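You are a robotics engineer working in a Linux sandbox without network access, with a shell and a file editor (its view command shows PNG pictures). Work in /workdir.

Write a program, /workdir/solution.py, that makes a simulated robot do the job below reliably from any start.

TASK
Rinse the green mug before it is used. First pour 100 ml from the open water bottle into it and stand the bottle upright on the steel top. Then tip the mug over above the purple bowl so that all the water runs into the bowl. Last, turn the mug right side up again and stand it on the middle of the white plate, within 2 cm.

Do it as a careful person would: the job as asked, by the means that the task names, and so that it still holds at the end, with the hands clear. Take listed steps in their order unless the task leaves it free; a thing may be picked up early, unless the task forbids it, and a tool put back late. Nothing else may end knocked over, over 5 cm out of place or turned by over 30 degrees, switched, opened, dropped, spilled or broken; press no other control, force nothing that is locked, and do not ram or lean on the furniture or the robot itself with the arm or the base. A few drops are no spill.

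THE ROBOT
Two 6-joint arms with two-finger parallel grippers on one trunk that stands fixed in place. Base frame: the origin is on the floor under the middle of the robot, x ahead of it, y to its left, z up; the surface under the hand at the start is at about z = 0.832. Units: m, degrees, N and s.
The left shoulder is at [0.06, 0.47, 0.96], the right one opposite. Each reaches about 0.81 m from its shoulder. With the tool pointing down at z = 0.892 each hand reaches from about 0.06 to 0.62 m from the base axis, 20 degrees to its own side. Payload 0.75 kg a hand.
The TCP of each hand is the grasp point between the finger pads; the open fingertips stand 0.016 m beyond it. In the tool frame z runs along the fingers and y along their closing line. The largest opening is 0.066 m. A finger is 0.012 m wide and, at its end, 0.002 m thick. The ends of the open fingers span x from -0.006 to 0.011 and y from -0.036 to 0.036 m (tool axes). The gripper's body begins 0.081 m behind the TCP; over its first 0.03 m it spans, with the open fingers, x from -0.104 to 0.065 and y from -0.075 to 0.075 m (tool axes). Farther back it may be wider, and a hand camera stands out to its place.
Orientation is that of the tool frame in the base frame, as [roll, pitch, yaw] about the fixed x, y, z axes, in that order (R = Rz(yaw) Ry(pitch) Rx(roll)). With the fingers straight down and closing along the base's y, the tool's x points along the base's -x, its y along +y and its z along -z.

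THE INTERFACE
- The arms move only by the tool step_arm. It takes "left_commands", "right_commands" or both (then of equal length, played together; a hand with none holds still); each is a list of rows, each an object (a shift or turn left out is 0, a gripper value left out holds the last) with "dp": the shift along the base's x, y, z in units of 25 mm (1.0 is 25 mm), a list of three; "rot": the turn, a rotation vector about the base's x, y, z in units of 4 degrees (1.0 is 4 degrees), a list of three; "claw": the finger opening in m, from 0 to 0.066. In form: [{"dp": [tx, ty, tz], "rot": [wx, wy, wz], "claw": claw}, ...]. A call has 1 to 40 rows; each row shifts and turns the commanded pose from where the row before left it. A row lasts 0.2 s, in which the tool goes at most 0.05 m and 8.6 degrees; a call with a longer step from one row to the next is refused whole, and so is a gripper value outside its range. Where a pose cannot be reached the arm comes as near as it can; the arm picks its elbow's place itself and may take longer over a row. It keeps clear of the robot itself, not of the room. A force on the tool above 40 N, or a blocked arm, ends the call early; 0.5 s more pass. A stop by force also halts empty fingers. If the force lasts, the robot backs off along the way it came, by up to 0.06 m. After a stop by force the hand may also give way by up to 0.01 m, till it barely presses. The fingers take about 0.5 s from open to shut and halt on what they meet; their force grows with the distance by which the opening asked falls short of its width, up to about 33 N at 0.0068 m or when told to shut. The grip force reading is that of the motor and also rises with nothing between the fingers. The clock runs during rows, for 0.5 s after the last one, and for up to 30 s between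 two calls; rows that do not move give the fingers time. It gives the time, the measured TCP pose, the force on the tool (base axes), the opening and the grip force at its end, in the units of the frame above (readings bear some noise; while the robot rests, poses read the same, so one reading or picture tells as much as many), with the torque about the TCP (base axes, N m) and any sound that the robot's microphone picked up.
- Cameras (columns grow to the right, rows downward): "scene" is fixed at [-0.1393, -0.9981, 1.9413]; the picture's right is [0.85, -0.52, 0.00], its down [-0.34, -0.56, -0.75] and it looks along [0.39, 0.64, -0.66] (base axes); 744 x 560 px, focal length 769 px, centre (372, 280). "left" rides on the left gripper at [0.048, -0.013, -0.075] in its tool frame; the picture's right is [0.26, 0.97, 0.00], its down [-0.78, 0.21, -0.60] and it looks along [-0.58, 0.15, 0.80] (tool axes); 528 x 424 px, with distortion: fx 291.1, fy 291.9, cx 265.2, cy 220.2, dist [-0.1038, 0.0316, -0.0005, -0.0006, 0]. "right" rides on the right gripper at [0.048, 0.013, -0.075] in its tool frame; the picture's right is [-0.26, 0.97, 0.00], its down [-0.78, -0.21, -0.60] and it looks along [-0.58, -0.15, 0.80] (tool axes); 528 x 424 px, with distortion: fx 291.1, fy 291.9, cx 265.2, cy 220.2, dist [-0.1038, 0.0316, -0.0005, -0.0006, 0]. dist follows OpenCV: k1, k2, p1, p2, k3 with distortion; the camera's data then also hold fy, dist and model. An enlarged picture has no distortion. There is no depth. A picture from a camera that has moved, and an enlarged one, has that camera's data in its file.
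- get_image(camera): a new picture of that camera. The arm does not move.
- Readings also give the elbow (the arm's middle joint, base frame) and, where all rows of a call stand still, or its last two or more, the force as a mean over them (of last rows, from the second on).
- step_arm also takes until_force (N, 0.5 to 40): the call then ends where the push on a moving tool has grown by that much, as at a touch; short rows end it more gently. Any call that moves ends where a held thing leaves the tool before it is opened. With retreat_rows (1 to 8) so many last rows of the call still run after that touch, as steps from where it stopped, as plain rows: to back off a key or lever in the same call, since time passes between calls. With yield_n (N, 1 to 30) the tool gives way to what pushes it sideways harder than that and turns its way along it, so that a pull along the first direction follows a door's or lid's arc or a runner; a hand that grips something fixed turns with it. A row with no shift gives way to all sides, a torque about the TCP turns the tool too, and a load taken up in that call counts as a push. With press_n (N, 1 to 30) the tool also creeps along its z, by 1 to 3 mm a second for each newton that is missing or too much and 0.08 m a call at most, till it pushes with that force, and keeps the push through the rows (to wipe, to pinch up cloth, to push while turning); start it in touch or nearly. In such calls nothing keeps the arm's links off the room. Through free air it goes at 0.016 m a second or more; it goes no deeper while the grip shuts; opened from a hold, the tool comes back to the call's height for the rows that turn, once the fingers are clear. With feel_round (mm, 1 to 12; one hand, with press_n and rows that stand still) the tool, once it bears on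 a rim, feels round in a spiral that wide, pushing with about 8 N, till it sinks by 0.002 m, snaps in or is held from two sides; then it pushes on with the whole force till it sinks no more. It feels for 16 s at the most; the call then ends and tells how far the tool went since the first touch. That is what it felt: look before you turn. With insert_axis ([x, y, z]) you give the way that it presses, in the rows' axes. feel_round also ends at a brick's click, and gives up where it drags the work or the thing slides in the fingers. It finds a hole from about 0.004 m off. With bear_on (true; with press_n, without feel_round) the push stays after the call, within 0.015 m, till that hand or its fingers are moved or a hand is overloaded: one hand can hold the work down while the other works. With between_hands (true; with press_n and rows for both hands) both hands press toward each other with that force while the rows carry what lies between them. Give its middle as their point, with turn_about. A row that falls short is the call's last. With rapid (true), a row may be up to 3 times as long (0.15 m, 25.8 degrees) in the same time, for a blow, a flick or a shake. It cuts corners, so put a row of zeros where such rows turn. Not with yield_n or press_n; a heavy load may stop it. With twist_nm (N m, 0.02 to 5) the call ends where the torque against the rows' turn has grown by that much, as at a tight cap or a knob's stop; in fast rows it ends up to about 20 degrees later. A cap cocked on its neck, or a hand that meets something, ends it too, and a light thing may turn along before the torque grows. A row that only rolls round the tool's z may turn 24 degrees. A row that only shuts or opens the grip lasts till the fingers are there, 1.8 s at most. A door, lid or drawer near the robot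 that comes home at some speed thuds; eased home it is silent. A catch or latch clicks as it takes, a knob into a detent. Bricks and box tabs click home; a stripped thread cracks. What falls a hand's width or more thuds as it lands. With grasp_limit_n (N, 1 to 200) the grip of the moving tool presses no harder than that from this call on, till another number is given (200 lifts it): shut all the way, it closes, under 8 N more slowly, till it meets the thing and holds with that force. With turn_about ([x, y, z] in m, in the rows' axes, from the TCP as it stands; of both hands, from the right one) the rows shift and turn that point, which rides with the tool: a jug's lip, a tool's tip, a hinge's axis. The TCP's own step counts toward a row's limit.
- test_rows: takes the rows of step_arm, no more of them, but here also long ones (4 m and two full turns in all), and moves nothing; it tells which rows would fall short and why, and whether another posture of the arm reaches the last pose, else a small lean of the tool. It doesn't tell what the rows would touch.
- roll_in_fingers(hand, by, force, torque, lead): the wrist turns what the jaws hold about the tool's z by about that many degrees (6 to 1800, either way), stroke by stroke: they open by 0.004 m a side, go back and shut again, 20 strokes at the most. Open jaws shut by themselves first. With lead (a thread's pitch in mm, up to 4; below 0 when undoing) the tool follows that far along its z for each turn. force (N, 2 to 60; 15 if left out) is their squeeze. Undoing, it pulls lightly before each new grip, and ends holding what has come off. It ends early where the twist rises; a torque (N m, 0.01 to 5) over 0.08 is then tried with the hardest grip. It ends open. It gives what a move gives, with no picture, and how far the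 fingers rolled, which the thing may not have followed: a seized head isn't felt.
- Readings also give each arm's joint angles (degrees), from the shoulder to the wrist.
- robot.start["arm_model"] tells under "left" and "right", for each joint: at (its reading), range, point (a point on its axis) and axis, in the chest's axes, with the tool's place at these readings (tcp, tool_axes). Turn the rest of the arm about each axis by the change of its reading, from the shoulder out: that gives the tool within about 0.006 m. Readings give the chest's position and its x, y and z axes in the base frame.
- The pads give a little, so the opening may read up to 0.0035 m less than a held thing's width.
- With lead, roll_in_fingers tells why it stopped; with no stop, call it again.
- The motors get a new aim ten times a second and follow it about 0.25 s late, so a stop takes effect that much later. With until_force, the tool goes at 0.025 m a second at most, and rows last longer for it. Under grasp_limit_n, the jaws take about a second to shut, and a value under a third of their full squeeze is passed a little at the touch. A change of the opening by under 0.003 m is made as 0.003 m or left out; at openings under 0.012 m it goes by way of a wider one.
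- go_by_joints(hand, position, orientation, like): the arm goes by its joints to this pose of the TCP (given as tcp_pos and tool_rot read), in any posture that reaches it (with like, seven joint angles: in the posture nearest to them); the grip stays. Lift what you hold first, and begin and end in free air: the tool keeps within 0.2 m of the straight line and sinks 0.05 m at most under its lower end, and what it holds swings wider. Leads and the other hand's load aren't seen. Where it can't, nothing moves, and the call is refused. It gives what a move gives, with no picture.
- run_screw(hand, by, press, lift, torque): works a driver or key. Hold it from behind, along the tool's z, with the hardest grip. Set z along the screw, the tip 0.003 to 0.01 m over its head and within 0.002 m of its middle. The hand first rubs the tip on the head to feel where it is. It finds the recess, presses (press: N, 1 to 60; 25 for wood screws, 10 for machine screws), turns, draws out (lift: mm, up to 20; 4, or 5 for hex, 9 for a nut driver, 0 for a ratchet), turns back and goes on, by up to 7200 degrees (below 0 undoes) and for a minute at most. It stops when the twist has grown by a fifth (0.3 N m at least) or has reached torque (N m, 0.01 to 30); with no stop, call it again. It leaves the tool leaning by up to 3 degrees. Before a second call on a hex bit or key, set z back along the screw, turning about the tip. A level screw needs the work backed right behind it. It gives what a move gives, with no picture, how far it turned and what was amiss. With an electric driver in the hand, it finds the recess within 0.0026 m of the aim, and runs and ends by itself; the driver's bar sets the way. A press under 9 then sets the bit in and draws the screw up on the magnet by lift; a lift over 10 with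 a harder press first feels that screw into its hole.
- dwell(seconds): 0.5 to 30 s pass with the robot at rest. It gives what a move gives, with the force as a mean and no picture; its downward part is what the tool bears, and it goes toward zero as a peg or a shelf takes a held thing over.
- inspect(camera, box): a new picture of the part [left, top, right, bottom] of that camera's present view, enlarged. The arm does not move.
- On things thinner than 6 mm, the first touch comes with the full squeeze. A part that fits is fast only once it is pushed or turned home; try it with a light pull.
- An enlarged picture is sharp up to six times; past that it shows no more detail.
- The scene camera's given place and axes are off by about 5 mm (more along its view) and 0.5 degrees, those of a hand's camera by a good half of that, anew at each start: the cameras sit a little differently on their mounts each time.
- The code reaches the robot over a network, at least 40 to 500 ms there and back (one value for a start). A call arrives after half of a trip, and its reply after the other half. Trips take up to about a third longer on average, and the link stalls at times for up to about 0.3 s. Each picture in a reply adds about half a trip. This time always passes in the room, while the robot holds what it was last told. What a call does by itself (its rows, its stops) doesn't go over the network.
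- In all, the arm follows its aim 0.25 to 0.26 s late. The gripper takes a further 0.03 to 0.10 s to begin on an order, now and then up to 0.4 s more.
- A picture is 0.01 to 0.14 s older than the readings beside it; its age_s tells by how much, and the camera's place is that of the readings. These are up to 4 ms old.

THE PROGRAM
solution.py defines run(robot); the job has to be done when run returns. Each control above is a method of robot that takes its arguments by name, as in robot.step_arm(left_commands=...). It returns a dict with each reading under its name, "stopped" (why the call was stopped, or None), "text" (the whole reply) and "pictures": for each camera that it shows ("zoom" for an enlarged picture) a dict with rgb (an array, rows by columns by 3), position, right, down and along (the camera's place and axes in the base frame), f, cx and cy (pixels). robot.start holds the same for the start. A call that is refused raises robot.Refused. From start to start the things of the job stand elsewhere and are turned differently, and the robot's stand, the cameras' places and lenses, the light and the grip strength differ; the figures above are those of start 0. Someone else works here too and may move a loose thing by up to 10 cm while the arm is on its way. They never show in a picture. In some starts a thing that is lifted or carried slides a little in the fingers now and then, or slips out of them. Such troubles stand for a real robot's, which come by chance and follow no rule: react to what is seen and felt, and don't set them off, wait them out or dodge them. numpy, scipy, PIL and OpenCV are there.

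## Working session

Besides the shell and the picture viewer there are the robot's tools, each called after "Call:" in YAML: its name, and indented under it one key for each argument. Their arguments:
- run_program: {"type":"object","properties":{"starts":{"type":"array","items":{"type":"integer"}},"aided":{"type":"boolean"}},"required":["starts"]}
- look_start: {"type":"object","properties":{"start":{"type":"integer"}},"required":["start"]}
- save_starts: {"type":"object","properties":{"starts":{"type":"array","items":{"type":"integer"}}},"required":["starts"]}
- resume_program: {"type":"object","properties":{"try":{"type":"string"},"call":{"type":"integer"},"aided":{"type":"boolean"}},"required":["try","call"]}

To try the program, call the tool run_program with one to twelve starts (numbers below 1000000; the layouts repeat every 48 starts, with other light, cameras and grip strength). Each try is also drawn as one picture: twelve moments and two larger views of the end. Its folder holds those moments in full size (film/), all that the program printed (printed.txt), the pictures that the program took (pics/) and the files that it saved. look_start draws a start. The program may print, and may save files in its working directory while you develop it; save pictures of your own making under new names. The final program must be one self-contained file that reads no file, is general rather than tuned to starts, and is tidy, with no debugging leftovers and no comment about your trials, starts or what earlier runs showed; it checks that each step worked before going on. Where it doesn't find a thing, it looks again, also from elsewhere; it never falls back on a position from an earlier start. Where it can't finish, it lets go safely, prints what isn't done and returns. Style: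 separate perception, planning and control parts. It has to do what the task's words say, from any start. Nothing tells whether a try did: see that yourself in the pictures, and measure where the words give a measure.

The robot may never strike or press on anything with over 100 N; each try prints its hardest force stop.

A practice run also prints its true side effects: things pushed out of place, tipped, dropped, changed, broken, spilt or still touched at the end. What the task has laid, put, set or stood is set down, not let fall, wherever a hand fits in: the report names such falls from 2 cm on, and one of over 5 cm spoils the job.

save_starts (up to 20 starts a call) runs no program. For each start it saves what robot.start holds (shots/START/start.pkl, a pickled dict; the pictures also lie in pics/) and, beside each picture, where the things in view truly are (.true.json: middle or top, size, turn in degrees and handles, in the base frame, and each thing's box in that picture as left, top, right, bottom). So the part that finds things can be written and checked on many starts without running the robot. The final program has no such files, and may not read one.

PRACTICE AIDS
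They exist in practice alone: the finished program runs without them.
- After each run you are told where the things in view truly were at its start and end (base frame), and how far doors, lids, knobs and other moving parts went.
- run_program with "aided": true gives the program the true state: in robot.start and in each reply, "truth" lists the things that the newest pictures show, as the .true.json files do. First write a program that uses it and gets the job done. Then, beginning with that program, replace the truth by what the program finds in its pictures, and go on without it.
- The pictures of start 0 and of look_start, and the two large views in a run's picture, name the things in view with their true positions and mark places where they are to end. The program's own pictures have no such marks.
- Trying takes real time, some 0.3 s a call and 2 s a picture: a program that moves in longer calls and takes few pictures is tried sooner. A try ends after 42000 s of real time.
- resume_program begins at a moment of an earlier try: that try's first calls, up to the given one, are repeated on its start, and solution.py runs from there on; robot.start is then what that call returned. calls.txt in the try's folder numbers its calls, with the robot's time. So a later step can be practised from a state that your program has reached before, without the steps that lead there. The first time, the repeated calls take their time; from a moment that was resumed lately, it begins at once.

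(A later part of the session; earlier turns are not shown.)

```bash
cd /workdir && ls && wc -l src/*.py && cat src/a_head.py src/f_kin.py
```

```text
dev
pics
runs
shots
solution.py
src
start0
  119 src/a_head.py
  160 src/c_view.py
  153 src/d_shapes.py
  181 src/e_find.py
  170 src/f_kin.py
  284 src/g_plan.py
  186 src/h_arm.py
  111 src/i_work.py
  258 src/j_hands.py
  129 src/k_pour.py
   83 src/l_job.py
 1834 total
"""Rinse the green mug: pour 100 ml from the bottle into it, empty it into the purple
bowl and stand it on the middle of the white plate.

The file has four parts: geometry and models, perception, planning, and control.
Lengths are in metres and angles in degrees, in the robot's base frame.
"""
from collections import namedtuple
from functools import cached_property, partial

import cv2
import numpy as np
from scipy.spatial.transform import Rotation

# ======================================================================================
# Geometry and models
# ======================================================================================

UP = np.array([0.0, 0.0, 1.0])
TOP_Z = 0.832                                    # height of the steel top


def unit(v):
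    return v / np.linalg.norm(v, axis=-1, keepdims=True)


def heading(azimuth):
    """Level unit vector(s) at this azimuth."""
    a = np.radians(azimuth)
    return np.stack([np.cos(a), np.sin(a), np.zeros_like(a)], axis=-1)


def azimuth_of(v):
    return float(np.degrees(np.arctan2(v[1], v[0])))


def wrap(angle):
    return (angle + 180.0) % 360.0 - 180.0


def level_distance(a, b):
    return float(np.hypot(a[0] - b[0], a[1] - b[1]))


def from_rotvec(vector):
    return cv2.Rodrigues(np.radians(np.asarray(vector, float)))[0]


def to_rotvec(matrix):
    return Rotation.from_matrix(matrix).as_rotvec(degrees=True)


def rot_y(angle):
    c, s = np.cos(np.radians(angle)), np.sin(np.radians(angle))
    return np.array([[c, 0.0, s], [0.0, 1.0, 0.0], [-s, 0.0, c]])


def rot_z(angle):
    c, s = np.cos(np.radians(angle)), np.sin(np.radians(angle))
    return np.array([[c, -s, 0.0], [s, c, 0.0], [0.0, 0.0, 1.0]])


class Pose:
    """A rigid placement: rotation matrix R and position p."""

    def __init__(self, R=np.eye(3), p=(0.0, 0.0, 0.0)):
        self.R, self.p = np.asarray(R, float), np.asarray(p, float)

    def __matmul__(self, other):
        return Pose(self.R @ other.R, self.R @ other.p + self.p)

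    def __call__(self, points):
        return np.asarray(points, float) @ self.R.T + self.p

    def inverse(self):
        return Pose(self.R.T, -self.R.T @ self.p)

    def shifted(self, shift):
        return Pose(self.R, self.p + shift)

    def turned(self, rotvec, pivot):
        turn = from_rotvec(rotvec)
        return Pose(turn @ self.R, pivot + turn @ (self.p - pivot))

    def toward(self, other, share):
        turn = from_rotvec(share * to_rotvec(other.R @ self.R.T))
        return Pose(turn @ self.R, self.p + share * (other.p - self.p))

    def gap(self, other):
        """Distance and angle to another pose."""
        return np.linalg.norm(other.p - self.p), np.linalg.norm(to_rotvec(other.R @ self.R.T))

    @property
    def axis(self):
        return self.R[:, 2]

    @property
    def tilt(self):
        return float(np.degrees(np.arccos(np.clip(self.R[2, 2], -1.0, 1.0))))

    @property
    def yaw(self):
        return azimuth_of(self.R[:, 0])


def standing(place, yaw=0.0, z=TOP_Z):
    """Pose of a thing that stands upright; a thing's origin is the middle of its foot."""
    return Pose(rot_z(yaw), [place[0], place[1], z])


def circle(radius, height, angles):
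    return radius * heading(np.asarray(angles, float)) + height * UP


def euler_of(R):
    """Roll, pitch and yaw, also where the tool's x is upright."""
    pitch = np.degrees(np.arctan2(-R[2, 0], np.hypot(R[0, 0], R[1, 0])))
    yaw = azimuth_of(R[:, 0])
    rest = (rot_z(yaw) @ rot_y(pitch)).T @ R
    return [float(np.degrees(np.arctan2(rest[2, 1], rest[1, 1]))), float(pitch), yaw]


# ======================================================================================
# Planning: kinematics and clearance
# ======================================================================================

FINGERTIP = np.array([0.004, 0.0, 0.015])        # midway between the fingers' ends, in the tool frame


class Trouble(Exception):
    """A step did not work out."""


class Linkage:
    """Kinematics and rough body of one arm."""
    UPPER_ARM, FOREARM, HAND, ELBOW_OFFSET = 0.3059, 0.300, 0.1997, 11.31
    LOW = np.array([-175.0, -104.0, 2.0, -175.0, -105.0, -175.0])
    HIGH = np.array([175.0, 70.0, 178.0, 175.0, 126.0, 175.0])

    def __init__(self, side):
        self.sign = 1.0 if side == "right" else -1.0
        self.shoulder = np.array([0.06, -0.47 * self.sign, 0.96])
        self.camera = np.array([0.048, 0.013 * self.sign, -0.075])
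        self.hand_balls = np.array(                                # x, y, z, radius in the tool frame
            [[0.003, side * 0.034, 0.008, 0.008] for side in (-1, 1)]
            + [[0.004, side * 0.040, -0.018, 0.013] for side in (-1, 1)]
            + [[0.000, side * 0.045, -0.055, 0.021] for side in (-1, 1)]
            + [[0.000, y, -0.100, 0.022] for y in (-0.056, -0.02, 0.02, 0.056)]
            + [[0.047, 0.013 * self.sign, -0.090, 0.022], [-0.082, 0.0, -0.112, 0.031], [-0.045, 0.0, -0.12, 0.02],
               [0.0, 0.0, -0.135, 0.036], [0.0, 0.0, -0.17, 0.036]])

    def chain(self, q):
        """Elbow, wrist and tool pose at these joint angles."""
        base = rot_z(self.sign * q[0])
        elbow = self.shoulder + base @ rot_y(q[1] + self.ELBOW_OFFSET)[:, 2] * self.UPPER_ARM
        forearm = base @ rot_y(q[1] + q[2])
        wrist = elbow + forearm[:, 2] * self.FOREARM
        R = forearm @ rot_z(self.sign * q[3]) @ rot_y(q[4]) @ rot_z(self.sign * q[5])
        return elbow, wrist, Pose(R, wrist + self.HAND * R[:, 2])

    def tool(self, q):
        return self.chain(q)[2]

    def postures(self, tool):
        """The two joint vectors that give this tool pose, whatever their limits; none if too far."""
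        reach = tool.p - self.HAND * tool.axis - self.shoulder
        span, a, b = np.linalg.norm(reach), self.UPPER_ARM, self.FOREARM
        if not 0.05 < span < a + b - 1e-4:
            return []
        azimuth = azimuth_of(reach)
        lean = np.degrees(np.arccos(reach[2] / span) - np.arccos((a * a + span * span - b * b) / (2 * a * span)))
        bend = 180.0 - np.degrees(np.arccos((a * a + b * b - span * span) / (2 * a * b)))
        M = (rot_z(azimuth) @ rot_y(lean + bend)).T @ tool.R
        return [np.array([self.sign * azimuth, lean - self.ELBOW_OFFSET, bend + self.ELBOW_OFFSET,
                          self.sign * azimuth_of(flip * M[:, 2]), flip * np.degrees(np.arccos(np.clip(M[2, 2], -1, 1))),
                          self.sign * azimuth_of(flip * M[2, :] * [-1, 1, 0])]) for flip in (1, -1)]

    def slack(self, q):
        """Degrees left to the nearest joint limit; 2.5 mm of unused reach count as one."""
        span = (self.UPPER_ARM + self.FOREARM) * np.cos(np.radians(q[2] - self.ELBOW_OFFSET) / 2)
        return min(np.min(q - self.LOW), np.min(self.HIGH - q), (0.603 - span) / 0.0025, 160.0 - q[2])

    def track(self, start, tools):
        """Joint vectors that follow these tool poses from `start` on, or None where they can't."""
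        path = [start]
        for tool in tools:
            options = [path[-1] + wrap(q - path[-1]) for q in self.postures(tool)]
            q = min(options, key=lambda q: np.abs(q - path[-1]).sum(), default=None)
            if q is None or self.slack(q) < min(0.0, self.slack(start)) - 0.5 or np.abs(q - path[-1]).max() > 40.0:
                return None
            path.append(q)
        return path[1:]

    def balls(self, q):
        """The arm as balls: rows of x, y, z, radius."""
        elbow, wrist, tool = self.chain(q)
        links = np.concatenate([np.linspace(self.shoulder, elbow, 5)[2:], np.linspace(elbow, wrist, 7)[1:]])
        return np.concatenate([np.column_stack([links, np.full(len(links), 0.04)]), placed(self.hand_balls, tool)])


def placed(balls, pose):
    return np.column_stack([pose(balls[:, :3]), balls[:, 3]])


def lathe(profile):
    """Balls that line a round thing, from rows of (radius, height)."""
    points = np.concatenate([circle(radius - 0.006, height, np.arange(0.0, 360.0, 45.0)) for radius, height in profile])
    return np.column_stack([points, np.full(len(points), 0.007)])


BODIES = {Mug: lathe([(0.037, 0.007), (0.038, 0.05), (0.039, 0.088)]),
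          Bottle: lathe([(0.032, 0.007), (0.032, 0.07), (0.032, 0.135), (0.023, 0.16), (0.015, 0.185), (0.015, 0.206)])}

POSTS = {Mug: [(0.0, 0.039, 0.095), (0.06, 0.018, 0.085)],       # upright cylinders: x, radius, height
         Bottle: [(0.0, 0.032, 0.16), (0.0, 0.02, 0.213)],
         Bowl: [(0.0, 0.125, 0.095)], Plate: [(0.0, 0.134, 0.025)], Lid: [(0.0, 0.016, 0.013)]}


class Room:
    """What a moving arm has to keep clear of."""
    WALL_X = 0.875
    TAP = np.array([0.76, -0.72, 0.16, 1.19])                      # x, y, radius, z of its top

    def __init__(self, things, other_arm=None):
        self.things, self.other_arm = things, other_arm
        self.posts = np.array([self.TAP] + [[*pose([x, 0.0, 0.0])[:2], radius, pose.p[2] + height] for shape, pose in things.items()
                                            for x, radius, height in POSTS[shape]])

    def having(self, shape, pose):
        return Room({**self.things, shape: pose}, self.other_arm)

    def without(self, *shapes):
        return Room({shape: pose for shape, pose in self.things.items() if shape not in shapes}, self.other_arm)

    def clearance(self, balls, with_top=True):
        points, radii = balls[:, :3], balls[:, 3]
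        aside = np.linalg.norm(points[:, None, :2] - self.posts[:, :2], axis=2) - self.posts[:, 2]
        above = points[:, None, 2] - self.posts[:, 3]
        outside = np.hypot(np.maximum(aside, 0), np.maximum(above, 0)) + np.minimum(np.maximum(aside, above), 0)
        gaps = [outside.min(axis=1), self.WALL_X - points[:, 0]]
        if with_top:
            gaps.append(points[:, 2] - TOP_Z)
        if self.other_arm is not None:
            apart = np.linalg.norm(points[:, None] - self.other_arm[:, :3], axis=2) - self.other_arm[:, 3]
            gaps.append(apart.min(axis=1) - 0.02)
        return float(np.min(np.array(gaps) - radii))


def glide(*poses, step=0.02, turn=6.0):
    """Closely spaced poses along straight lines through these; the first is left out."""
    path = []
    for a, b in zip(poses, poses[1:]):
        distance, angle = a.gap(b)
        count = int(np.ceil(max(distance / step, angle / turn, 1e-6)))
        path += [a.toward(b, k / count) for k in range(1, count + 1)]
    return path


def joint_line(*postures, step=6.0):
    path = []
    for a, b in zip(postures, postures[1:]):
        path += list(np.linspace(a, b, int(np.abs(b - a).max() / step) + 2)[1:])
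    return path


def free_route(linkage, room, start, goal, margin=0.04):
    """Postures between which an empty arm swings from `start` to `goal`, or None."""
    def raised(q, by):
        return q - [0.0, by, 0.3 * by, 0.0, 0.0, 0.0]

    gaps = [room.clearance(linkage.balls(q)) for q in (start, goal)]
    needed = min(margin, min(gaps) - 0.005)
    detours = [[raised(start, by), raised(goal, by), goal] for by in (12.0, 25.0, 40.0)]
    for route in [[goal], *detours] if gaps[0] > 0.015 else [*detours, [goal]]:
        if all(linkage.slack(q) > -0.5 + min(0.0, linkage.slack(start)) and room.clearance(linkage.balls(q)) > needed
               for q in joint_line(start, *route)):
            return route
    return None


def pointing(azimuth, pitch, camera_above):
    """Tool orientation with the fingers towards `azimuth`, `pitch` below level, closing level."""
    return rot_z(azimuth) @ rot_y(90.0 + pitch) @ rot_z(180.0 if camera_above else 0.0)


def gazing(linkage, target, azimuth, elevation, distance, above_fingers=0.0):
    """Tool pose whose camera sees `target` between the fingertips, or some degrees above them."""
    R = pointing(azimuth, elevation - 26.0 + above_fingers, camera_above=True)
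    sight = R @ rot_y(above_fingers) @ unit(FINGERTIP - linkage.camera)
    return Pose(R, target - distance * sight - R @ linkage.camera)
```

```bash
cd /workdir && cat src/g_plan.py
```

```text
# ======================================================================================
# Planning: the moves of the job
# ======================================================================================

Trial = namedtuple("Trial", "ease postures")
Trial.__doc__ = """How much room a path leaves to joint limits and things (1: ample), and its postures."""
IMPOSSIBLE = Trial(-1.0, None)

SAFE_FRONT_X = 0.32                              # the top surely reaches this near
STEEP_PITCHES, LOW_PITCHES = (65.0, 55.0, 75.0, 85.0, 45.0), (40.0, 47.0, 55.0)
BOTTLE_GRIP_HEIGHT, BOTTLE_LIFT = 0.122, 0.06
BOTTLE_APPROACH = ((0.15, 0.19), (0.07, 0.212), (0.0, 0.228), (0.0, BOTTLE_GRIP_HEIGHT))   # short of the axis, height
POUR_TILTS = np.arange(0.0, 111.0, 10.0)
TIP_TILTS = np.arange(0.0, 141.0, 10.0)
TIPS = ((0.0, 0.0, 12.0, 1), (0.0, -15.0, 20.0, 1), (0.025, -15.0, 15.0, 1),       # short of the bowl's middle,
        (0.04, -15.0, 12.0, 1), (0.0, 0.0, 12.0, -1), (0.025, -15.0, 15.0, -1))     # slant, turn of the hand, side


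def try_path(linkage, room, tools, start=None, load=None):
    """Try a path through these tool poses, from `start` or else from the better posture.

    `load` is what the hand holds, as balls in the tool frame.
    """
    tools = [tools[0]] + glide(*tools, step=0.035, turn=11.0)
    best = IMPOSSIBLE
    for first in linkage.postures(tools[0]) if start is None else [start]:
        path = linkage.track(first, tools) if start is not None or linkage.slack(first) > 0 else None
        if path is None:
            continue
        gap = min(room.clearance(linkage.balls(q)) for q in path)
        if load is not None:
            gap = min(gap, *(room.clearance(placed(load, tool), with_top=False) for tool in tools))
        ease = min(gap / 0.028, min(map(linkage.slack, path)) / 10.0, 0.2 + min(abs(q[4]) for q in path) / 18.0)
        best = max(best, Trial(ease, path), key=lambda trial: trial.ease)
    return best


def first_good(options, what):
    """The first of these (ease, plan) pairs with ample room, else the roomiest that will do."""
    best = (0.3, None)
    for option in options:
        best = max(best, option, key=lambda pair: pair[0])
        if best[0] >= 0.95:
            break
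    print("    plan", what, round(best[0], 2))  #DBG
    if best[1] is None:
        raise Trouble(f"found no way to {what}")
    return best[1]


def bearing(linkage, place):
    return azimuth_of(place - linkage.shoulder)


def lifted_clear(room, tool, balls, gap):
    """The tool pose raised until these balls, given in its frame, clear everything by `gap`."""
    for _ in range(40):
        if room.clearance(placed(balls, tool)) >= gap:
            break
        tool = tool.shifted(0.005 * UP)
    return tool


def load_of(shape, in_hand):
    return placed(BODIES[shape], in_hand)


def gaze_options(linkage, room, target, elevation, distance, turns, above_fingers=0.0):
    for turn in turns:
        tool = gazing(linkage, target, bearing(linkage, target) + turn, elevation, distance, above_fingers)
        trial = try_path(linkage, room, [tool])
        yield trial.ease, trial.postures and trial.postures[0]


def lookout_options(linkage, room, target):
    """Postures, higher than any of the things, from which a hand's camera surveys the top."""
    for elevation, distance in ((72.0, 0.46), (60.0, 0.50)):
        yield from gaze_options(linkage, room, target, elevation, distance, (0.0, 25.0, -25.0), above_fingers=6.0)


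def handle_grasp(pitch):
    """Tool pose, in the mug's frame, with the fingers flat along the flanks of the handle's upper
    arm and their ends against the wall below it, which keeps the mug from swinging down."""
    R = pointing(180.0, pitch, camera_above=True)
    out, up = (np.interp(pitch, [40.0, 70.0, 90.0], values) for values in ([0.039, 0.042, 0.062], [0.057, 0.048, 0.042]))
    return Pose(R, [out, 0.0, up] - R @ FINGERTIP)


def handle_approach(linkage, mug, pitch):
    """Two tool poses that show rim and handle, one just above the handle, and the grasp."""
    grasp, sight = handle_grasp(pitch), pointing(180.0, pitch + 22.0, camera_above=True)[:, 2]
    looks = [Pose(grasp.R, [0.015, 0.0, 0.09] - distance * sight - grasp.R @ (linkage.camera * [1, 0, 1]))
             for distance in (0.185, 0.145)]
    return [mug @ tool for tool in (*looks, grasp.shifted([0.018, 0.0, 0.035]), grasp)]


def way_off_handle(mug, in_hand):
    """Tool poses that take the open fingers off the handle and to where the whole mug shows."""
    return [mug @ in_hand.inverse().shifted(shift) for shift in ([0.018, 0.0, 0.03], [0.04, 0.0, 0.11])]


def carry_path(tool, goal, lift):
    return [tool, tool.shifted(lift * UP), goal.shifted(lift * UP), goal]


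def mug_move_options(linkage, room, mug, goal):
    """Ways to take the mug from above and stand it at `goal`: first posture, pitch and lift."""
    room = room.without(Mug)
    for pitch in STEEP_PITCHES:
        grasp = handle_grasp(pitch)
        for lift in (0.06, 0.13):
            tools = handle_approach(linkage, mug, pitch)[:-1] + carry_path(mug @ grasp, goal @ grasp, lift)
            trial = try_path(linkage, room, tools + way_off_handle(goal, grasp.inverse()), load=load_of(Mug, grasp.inverse()))
            yield trial.ease, trial.postures and (trial.postures[0], pitch, lift)


def mug_take_options(linkage, room, mug):
    """Ways to take the mug: first posture and pitch."""
    for pitch in LOW_PITCHES + STEEP_PITCHES:
        trial = try_path(linkage, room.without(Mug), handle_approach(linkage, mug, pitch))
        yield trial.ease, trial.postures and (trial.postures[0], pitch)


def tip_path(room, linkage, in_hand, yaw, direction, short):
    """Tool poses that turn the held mug over towards `direction`, its lip over the bowl."""
    lip = circle(Mug.radius, Mug.height, direction - yaw)
    balls = np.concatenate([linkage.hand_balls, load_of(Mug, in_hand)])
    bowl, path = room.things[Bowl].p, []
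    for tilt in TIP_TILTS:
        R = from_rotvec(tilt * heading(direction + 90.0)) @ rot_z(yaw)
        back = (short + 0.07 * max(0.0, 1.0 - tilt / 45.0)) * heading(bearing(linkage, bowl))
        place = bowl - back - 0.018 * heading(direction) + (Bowl.height + 0.03) * UP
        path.append(lifted_clear(room, Pose(R, place - R @ lip) @ in_hand.inverse(), balls, 0.03))
    return path


def tip_options(linkage, room, before, in_hand, start=None):
    """Ways to go on from the tool poses `before` and empty the held mug over the bowl."""
    room, load = room.without(Mug), load_of(Mug, in_hand)
    for short, slant, turn, side in TIPS:
        ahead = bearing(linkage, room.things[Bowl].p) + side * turn
        tipping = tip_path(room, linkage, in_hand, ahead + 180.0, ahead - side * (90.0 - slant), short)
        upright = standing((before[-1] @ in_hand).p, (before[-1] @ in_hand).yaw, (tipping[0] @ in_hand).p[2])
        way = [upright @ in_hand.inverse(), tipping[0]]
        trial = try_path(linkage, room, before + way + tipping[1:], start, load)
        yield trial.ease, trial.postures and (trial.postures[0], way, tipping)


def set_down_options(linkage, room, start, in_hand, place, height):
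    """Ways to bring the held mug, level at first, to `height` over this place, and to leave it there."""
    room, tool, load = room.without(Mug), linkage.tool(start), load_of(Mug, in_hand)
    for turn in (30.0, 15.0, 45.0, 0.0, 65.0, -20.0, -40.0):
        mug = standing(place, bearing(linkage, place) + 180.0 + turn, place[2])
        hover = mug.shifted(height * UP) @ in_hand.inverse()
        way = [Pose(hover.R, [*hover.p[:2], max(tool.p[2], hover.p[2])]), hover]
        trial = try_path(linkage, room, [tool, *way], start, load)
        if trial.postures:
            leaving = [hover, mug @ in_hand.inverse(), *way_off_handle(mug, in_hand)]
            yield min(trial.ease, try_path(linkage, room, leaving, trial.postures[-1]).ease), (way, mug.yaw)


def bottle_grasp(azimuth, short=0.0, height=BOTTLE_GRIP_HEIGHT):
    return Pose(pointing(azimuth, 0.0, camera_above=False), height * UP - short * heading(azimuth))


def bottle_approach(bottle, azimuth):
    """Tool poses that come up to the bottle's neck and slide down over its shoulder to the grasp."""
    return [standing(bottle.p, z=bottle.p[2]) @ bottle_grasp(azimuth, *stage) for stage in BOTTLE_APPROACH]


def pour_pose(mug, ahead, tilt, lip_height):
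    """Pose of the bottle as it leans to the left of `ahead`, its mouth nearing the mug's middle."""
    towards = heading(ahead + 90.0)
    R = from_rotvec(-tilt * heading(ahead)) @ rot_z(ahead)
    short = 0.012 + 0.13 * max(0.0, 1.0 - tilt / 50.0)
    return Pose(R, mug.p - short * towards + lip_height * UP - R @ [0.0, Bottle.mouth_radius, Bottle.height])


def lip_heights(linkage, room, ahead):
    """For each of the pouring tilts, how high the bottle's lip has to be for all to stay clear."""
    grasp, mug = bottle_grasp(0.0), room.things[Mug]
    balls = np.concatenate([linkage.hand_balls, load_of(Bottle, grasp.inverse())])
    heights = []
    for tilt in POUR_TILTS:
        lowest = max(Mug.height + 0.025, Bottle.height * np.cos(np.radians(tilt)))
        tool = pour_pose(mug, ahead, tilt, lowest) @ grasp
        gap = np.interp(tilt, [40.0, 60.0], [0.045, 0.028])
        rise = max(lifted_clear(room.without(Mug), tool, balls, gap).p[2], lifted_clear(room, tool, balls, 0.018).p[2])
        heights.append(lowest + rise - tool.p[2])
    return np.maximum.accumulate(heights[::-1])[::-1]


Pour = namedtuple("Pour", "ahead lip_heights")


def pour_options(linkage, room, before=(), start=None):
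    """Ways to go on from the tool poses `before` and pour from the held bottle into the mug."""
    room, mug, grasp = room.without(Bottle), room.things[Mug], bottle_grasp(0.0)
    for turn in (-10.0, -25.0, 5.0, -40.0, 20.0):
        ahead = bearing(linkage, mug.p) + turn
        pour = Pour(ahead, lip_heights(linkage, room, ahead))
        tools = [pour_pose(mug, ahead, *pair) @ grasp for pair in zip(POUR_TILTS, pour.lip_heights)]
        trial = try_path(linkage, room.without(Mug), [*before, *tools], start, load_of(Bottle, grasp.inverse()))
        yield trial.ease, trial.postures and (trial.postures[0], pour)


def bottle_options(linkage, room):
    """Ways to take the bottle so that it can be poured: first posture and azimuth of the fingers."""
    bottle = room.things[Bottle]
    for turn in (30.0, 45.0, 60.0, 75.0, 90.0, 105.0, 15.0, 0.0, -30.0, -60.0):
        azimuth = bearing(linkage, bottle.p) + turn
        tools = bottle_approach(bottle, azimuth)
        tools.append(tools[-1].shifted(BOTTLE_LIFT * UP))
        if try_path(linkage, room.without(Bottle), tools).ease > 0.3:
            ease, plan = max(pour_options(linkage, room, tools), key=lambda pair: pair[0])
            yield ease, plan and (plan[0], azimuth)


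def watch_options(linkage, room):
    """Postures from which a hand's camera sees into the mug while it is filled."""
    rim = room.things[Mug](Mug.height * UP)
    return gaze_options(linkage, room, rim, 60.0, 0.29, (35.0, 25.0, 50.0, -30.0, 65.0, -50.0), above_fingers=-15.0)


def witness_options(linkage, room, target):
    """Postures from which a free hand's camera sees the other hand bring the mug to `target`."""
    for elevation, distance in ((58.0, 0.42), (48.0, 0.50), (42.0, 0.60)):
        yield from gaze_options(linkage, room, target, elevation, distance, (0.0, 20.0, -20.0))


def rinse_options(linkage, room, mug):
    """Ways to take the filled mug so that it can be emptied: first posture and pitch."""
    for pitch in LOW_PITCHES:
        tools = handle_approach(linkage, mug, pitch)
        if try_path(linkage, room.without(Mug), tools).ease > 0.3:
            for ease, plan in tip_options(linkage, room, tools, handle_grasp(pitch).inverse()):
                yield ease, plan and (plan[0], pitch)


def best_ease(options, enough=0.95):
    best = -1.0
    for ease, _ in options:
        best = max(best, ease)
        if best >= enough:
            break
    return best


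def filling_ease(left, right, room, mug):
    """How well the mug can be filled, watched and taken up again at this pose, in the left arm's room."""
    room = room.having(Mug, mug)
    steps = (pour_options(right, Room(room.things)), watch_options(left, room), rinse_options(left, room, mug))
    if any(best_ease(options, 0.3) < 0.3 for options in steps):
        return -1.0
    return best_ease(bottle_options(right, Room(room.things)))


def filling_place_options(left, right, room):
    """Free places on the top, between the things, at which the mug can be filled."""
    mug, others = room.things[Mug], room.without(Mug)
    centres = np.array([pose.p for pose in room.things.values()])
    places = lattice(np.minimum(centres.min(axis=0), [SAFE_FRONT_X, 1.0, 1.0]), centres.max(axis=0), 0.015)
    gaps = np.array([others.clearance(np.array([[*place, Mug.radius]]), with_top=False) for place in places])

    def distances(point):
        return np.linalg.norm((places - point)[:, :2], axis=1)

    cost = (0.3 * distances(mug.p) + 3.0 * np.maximum(0.06 - gaps, 0.0)
            + 2.5 * np.maximum(distances(right.shoulder) - 0.70, 0.0) + 2.0 * np.maximum(distances(left.shoulder) - 0.64, 0.0)
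            + 2.0 * np.maximum(0.24 - distances(room.things[Bottle].p), 0.0))
    cost[gaps < 0.03] = np.inf
    for _ in range(14):
        if np.isinf(cost.min()):
            return
        place, gap = places[np.argmin(cost)], gaps[np.argmin(cost)]
        cost[distances(place) < 0.04] = np.inf
        for turn in (40.0, 65.0, 20.0):
            goal = standing(place, bearing(left, place) + 180.0 + turn)
            ease = min(best_ease(mug_move_options(left, room, mug, goal)), gap / 0.045)
            if ease > 0.3:
                yield min(ease, filling_ease(left, right, room, goal)), goal
                break
```

```bash
cd /workdir && cat src/h_arm.py src/i_work.py
```

```text
# ======================================================================================
# Control: arms and cameras
# ======================================================================================

class Blocked(Trouble):
    """A move was stopped by a force or a lost hold."""


class Lost(Trouble):
    """A thing is not, or no longer, where it was expected."""


class Arm:
    """One arm. Its joints are soft and stick, so commands are made to lead the wanted pose."""
    STICTION = np.array([0.15, 0.55, 0.4, 0.2, 0.2, 0.2])          # degrees that a joint trails by
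    OPEN = 0.066

    def __init__(self, robot, side):
        self.robot, self.side, self.linkage = robot, side, Linkage(side)
        self.read(robot.start)
        self.command, self.lead, self.direction = self.pose, np.zeros(6), np.zeros(6)
        self.home, self.camera = self.joints, Camera(robot, self)

    def read(self, reply):
        reading = {key[len(self.side) + 1:]: value for key, value in reply.items() if key.startswith(self.side)}
        self.pose = Pose(Rotation.from_euler("xyz", reading["tool_rot"], degrees=True).as_matrix(), reading["tcp_pos"])
        self.width, self.force = reading["width"], np.array(reading["ft_force"])
        self.joints = self.nearest_posture(self.pose, np.delete(reading["joint angles"], 2))
        self.stopped, self.time = reply.get("stopped"), reply["time_s"]

    def nearest_posture(self, tool, near):
        options = [near + wrap(q - near) for q in self.linkage.postures(tool)]
        return next((q for q in options if np.abs(q - near).max() < 8.0), near)

    def balls(self):
        return self.linkage.balls(self.joints)

    def rest(self, seconds):
        self.read(self.robot.dwell(seconds=seconds))

    def send(self, commands, **options):
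        """Play commanded tool poses, one to a row."""
        for first in range(0, len(commands), 40):
            batch = commands[first:first + 40]
            rows = [{"dp": ((b.p - a.p) / 0.025).tolist(), "rot": (to_rotvec(b.R @ a.R.T) / 4.0).tolist()}
                    for a, b in zip([self.command] + batch, batch)]
            self.read(self.robot.step_arm(**{self.side + "_commands": rows}, **options))
            if self.stopped:
                self.command = self.linkage.tool(self.joints + self.lead)
                return
            self.command = batch[-1]
        self.lead = self.nearest_posture(self.command, self.joints + self.lead) - self.joints

    def follow(self, tools, **options):
        """Lead the tool through these closely spaced poses."""
        path = self.linkage.track(self.joints, tools)
        if path is None:
            raise Trouble(f"the {self.side} arm cannot follow its path")
        commands, before, was = [self.command], self.joints, self.direction
        for q in path:
            moving = np.abs(q - before) > 0.06
            self.direction, before = np.where(moving, np.sign(q - before), self.direction), np.where(moving, q, before)
            commands.append(self.linkage.tool(q + self.lead + self.STICTION * (self.direction - was)))
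        self.send(glide(*commands, step=0.045, turn=8.0), **options)
        if self.stopped and "until_force" not in options:
            raise Blocked(f"the {self.side} arm was stopped: {self.stopped}")

    def move(self, *tools, step=0.02, turn=6.0):
        self.follow(glide(self.pose, *tools, step=step, turn=turn))

    def retreat(self, tools):
        """Go through these poses for as far as the joints allow."""
        path = glide(self.pose, *tools, step=0.012)
        while path and self.linkage.track(self.joints, path) is None:
            path.pop()
        if path:
            self.follow(path)

    def settle(self, tool, within=0.002, tries=4):
        """Work off what the joints' friction has left of the way to this pose."""
        for _ in range(tries):
            distance, angle = self.pose.gap(tool)
            if distance < within and angle < 1.5:
                break
            self.move(tool, step=0.01)
        print("    settled", self.side, np.round((self.pose.p - tool.p) * 1e3, 1), round(self.pose.gap(tool)[1], 1), _, "lead", self.lead.round(1))  #DBG

    def swing(self, route):
        """Go by the joints through these postures; a leg that is refused is gone in halves."""
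        for goal in route:
            tool, start = self.linkage.tool(goal), self.joints
            try:
                self.read(self.robot.go_by_joints(hand=self.side, position=tool.p.tolist(), orientation=euler_of(tool.R),
                                                  like=np.insert(goal, 2, 0.0).tolist()))
            except self.robot.Refused as refusal:
                print("    refused", refusal)  #DBG
                if np.abs(goal - start).max() < 15.0:
                    raise Trouble(f"the {self.side} arm cannot swing there: {refusal}") from refusal
                self.swing([(start + goal) / 2, goal])
                continue
            self.direction = np.sign(np.round(goal - start))
            self.command, self.lead = tool, np.clip(goal - self.joints, -2.0, 2.0)
            if self.stopped:
                self.command = self.linkage.tool(self.joints + self.lead)
                raise Blocked(f"the {self.side} arm was stopped: {self.stopped}")

    def grip(self, width, force=200.0):
        self.read(self.robot.step_arm(**{self.side + "_commands": [{"claw": width}, {}, {}]}, grasp_limit_n=force))

    def lower_to_touch(self, goal):
        """Lower the tool until it is held up, which should be at about this pose. Tells whether it was.

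        The force reading includes the joints' friction, so it is compared with that of the first,
        free part of the way down."""
        def sink(depth):
            self.move(Pose(goal.R, [*goal.p[:2], self.pose.p[2] - depth]), step=0.005)
            trace.append("%.0f/%.1f" % ((self.pose.p[2] - goal.p[2]) * 1e3, self.force[2]))  #DBG

        trace = []  #DBG
        top = self.pose.p[2]
        for _ in range(5):
            if self.pose.p[2] > top - 0.007:
                sink(0.008)
        free = [self.force[2]]
        for _ in range(30):
            sink(0.004)
            height, push = self.pose.p[2] - goal.p[2], self.force[2] - np.median(free)
            if push > np.interp(height, [0.0, 0.025], [3.0, 6.0]):
                print("    touch", self.side, round((top - goal.p[2]) * 1e3), *trace, "end", ((self.pose.p - goal.p) * 1e3).round(1))  #DBG
                return True
            if height < -0.045:
                break
            free.append(self.force[2])
        print("    touch none", *trace)  #DBG
        return False


class Camera:
    """The scene camera, or the camera on an arm's hand."""

    def __init__(self, robot, arm=None):
        self.robot, self.arm, self.name = robot, arm, arm.side if arm else "scene"
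        self.first = View(robot.start["pictures"][self.name], arm.pose.inverse() if arm else Pose())
        self.mount_error = mount_error(self.first, arm.width) if arm else None

    def view(self, picture):
        if self.arm is None:
            return View(picture)
        tool = self.arm.pose
        return View(picture, Pose(p=tool.R @ self.mount_error), [tool(hull) for hull in finger_hulls(self.arm.width)])

    def look(self):
        return self.view(self.robot.get_image(camera=self.name)["pictures"][self.name])

    def look_closely(self, centre, radius):
        """An enlarged picture of the ball with this centre and radius."""
        local = self.arm.pose.inverse()(centre) if self.arm else centre
        size = self.first.size
        half = np.clip(radius * self.first.pixels_per_metre(local), size[1] / 12, size[1] / 2) * size / size[1]
        middle = np.clip(self.first.project(local), half, size - half)
        box = np.concatenate([middle - half, middle + half]).round().astype(int).tolist()
        return self.view(self.robot.inspect(camera=self.name, box=box)["pictures"]["zoom"])

    def sight(self, shape, places, R=np.eye(3)):
        """The thing's pose as this camera sees it among these places, or None.

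        The scene camera is too far off to tell heights; it takes that of the places."""
        leeway = (0.02, 4.0) if self.arm else (0.02, 0.7)
        view = self.look()
        guesses = [(refine(view, shape, guess, *leeway).support * (shape.radius > 0.03) - 0.1 * min(rank, 2), guess)
                   for rank, guess in enumerate(candidates(view, shape, places, R))]
        for merit, guess in sorted(guesses, key=lambda pair: -pair[0])[:3]:
            close = self.look_closely(guess(0.9 * shape.height * UP), shape.view_radius)
            fit = refine(close, shape, guess, *leeway)
            print("  sight", self.name, shape.name, [g is guess for _, g in guesses].index(True), round(guess.score, 2), round(merit, 2), "fit", fit.value.p, round(fit.value.tilt, 1), round(fit.support, 2), (fit.spread[:3].max() * 1e3).round(1))  #DBG
            draw(close, shape.edges(close, fit.value), shape.name)  #DBG
            if fit.support > shape.least_support:
                return fit.value if self.arm else at_height(close, shape, fit.value, guess.p[2])
        return None

    def sight_near(self, shape, pose, reach):
        """Look for a thing around this pose; a hand's camera may also see it too high or too low."""
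        spread = np.array([reach, reach, 0.03 if self.arm else 0.0])
        return self.sight(shape, pose.p + lattice(-spread, spread, shape.grid), pose.R)


# ======================================================================================
# Control: the workplace
# ======================================================================================

class Workplace:
    """The arms, the scene camera, and where the things were last seen."""
    AREA = ([0.17, -0.58, TOP_Z], [0.88, 0.55, TOP_Z])
    LOOKOUTS = {Mug: (("left", 0.34, 0.27), ("left", 0.40, 0.05), ("left", 0.55, 0.25), ("right", 0.50, -0.10)),
                Plate: (("right", 0.42, -0.03), ("left", 0.42, 0.05)),
                Bowl: (("left", 0.62, 0.22), ("left", 0.60, 0.05), ("right", 0.62, -0.05)),
                Bottle: (("right", 0.36, -0.30), ("right", 0.40, -0.15), ("right", 0.40, -0.42))}

    def __init__(self, robot):
        self.left, self.right = Arm(robot, "left"), Arm(robot, "right")
        self.scene = Camera(robot)
        self.things = {}
        self.watched = None                      # the thing that the right hand's camera is set on

    def room(self, arm):
        return Room(dict(self.things), (self.right if arm is self.left else self.left).balls())

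    def go_to(self, arm, posture):
        route = free_route(arm.linkage, self.room(arm), arm.joints, posture)
        if route is None:
            raise Trouble(f"the {arm.side} arm has no free way")
        if arm is self.right:
            self.watched = None
        arm.swing(route)

    def go_home(self, arm):
        if np.abs(arm.joints - arm.home).max() > 3.0:
            self.go_to(arm, arm.home)

    def survey(self, needed):
        """Find the things that are still needed; the others only have to be kept clear of."""
        for shape in (Bottle, Mug, Plate, Bowl):
            if shape in needed:
                self.find(shape)
            else:
                self.refresh(shape)
        self.find_lid()

    def find(self, shape):
        """Search with the scene camera, then with the hands' cameras from high above."""
        places = lattice(*self.AREA, shape.grid)
        pose = self.scene.sight(shape, places)
        for side, x, y in self.LOOKOUTS[shape]:
            if pose is None:
                pose = self.look_out(getattr(self, side), shape, np.array([x, y, TOP_Z]), places)
        if pose is None:
            raise Trouble(f"the {shape.name} was not found")
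        self.things[shape] = standing(pose.p)

    def look_out(self, arm, shape, target, places):
        try:
            self.go_to(arm, first_good(lookout_options(arm.linkage, self.room(arm), target), "look around"))
        except Trouble:
            return None
        pose = arm.camera.sight(shape, np.concatenate([places + rise * UP for rise in (-0.018, 0.0, 0.018)]))
        pose = levelled(pose, arm.pose.p) if pose else self.scene.sight(shape, places)
        self.go_home(arm)
        return pose

    def find_lid(self):
        """The bottle's lid only has to be kept clear of; it may be missing or hidden."""
        view, places = self.scene.look(), lattice(*self.AREA, Lid.grid)
        ring = view.project(self.things[Bottle](Bottle.ring))
        found = candidates(view, Lid, places[np.linalg.norm(view.project(places) - ring, axis=1) > 22.0], least=0.55)
        if found:
            self.things[Lid] = found[0]

    def refresh(self, *shapes):
        """Note where these things are now, as far as the scene camera sees them."""
        seen = {shape: self.scene.sight_near(shape, standing(self.things[shape].p), 0.13) for shape in shapes}
        self.things.update({shape: standing(pose.p, self.things[shape].yaw) for shape, pose in seen.items() if pose})

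    def watch(self, shape):
        """Bring the right hand's camera to where it sees this thing and what is held over it."""
        try:
            options = witness_options(self.right.linkage, self.room(self.right), self.things[shape]((shape.height + 0.04) * UP))
            self.go_to(self.right, first_good(options, f"look at the {shape.name}"))
        except Trouble as trouble:
            print(f"The right hand cannot help: {trouble}")
            return False
        self.watched = shape
        return True

    def cameras_on(self, shape):
        """Cameras that may see this thing, the handiest first."""
        if self.watched is shape:
            yield self.right.camera
        yield self.scene
        if self.watch(shape):
            yield self.right.camera
            yield self.scene

    def mug_from(self, shape, mug):
        """Where the mug, which is at about this pose, lies from the middle of that thing's foot.

        One camera has to see both, so that its errors cancel."""
        for camera in self.cameras_on(shape):
            known = self.things[shape]
            seen = camera.sight_near(shape, known, 0.15)
            seen_mug = seen and camera.sight_near(Mug, Pose(seen.R @ mug.R, mug.p), 0.08)
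            if seen and camera is self.scene:
                seen = self.things[shape] = standing(seen.p)
            if seen_mug:
                return seen.inverse()(seen_mug.p)
        raise Lost(f"the mug and the {shape.name} do not show together")
```

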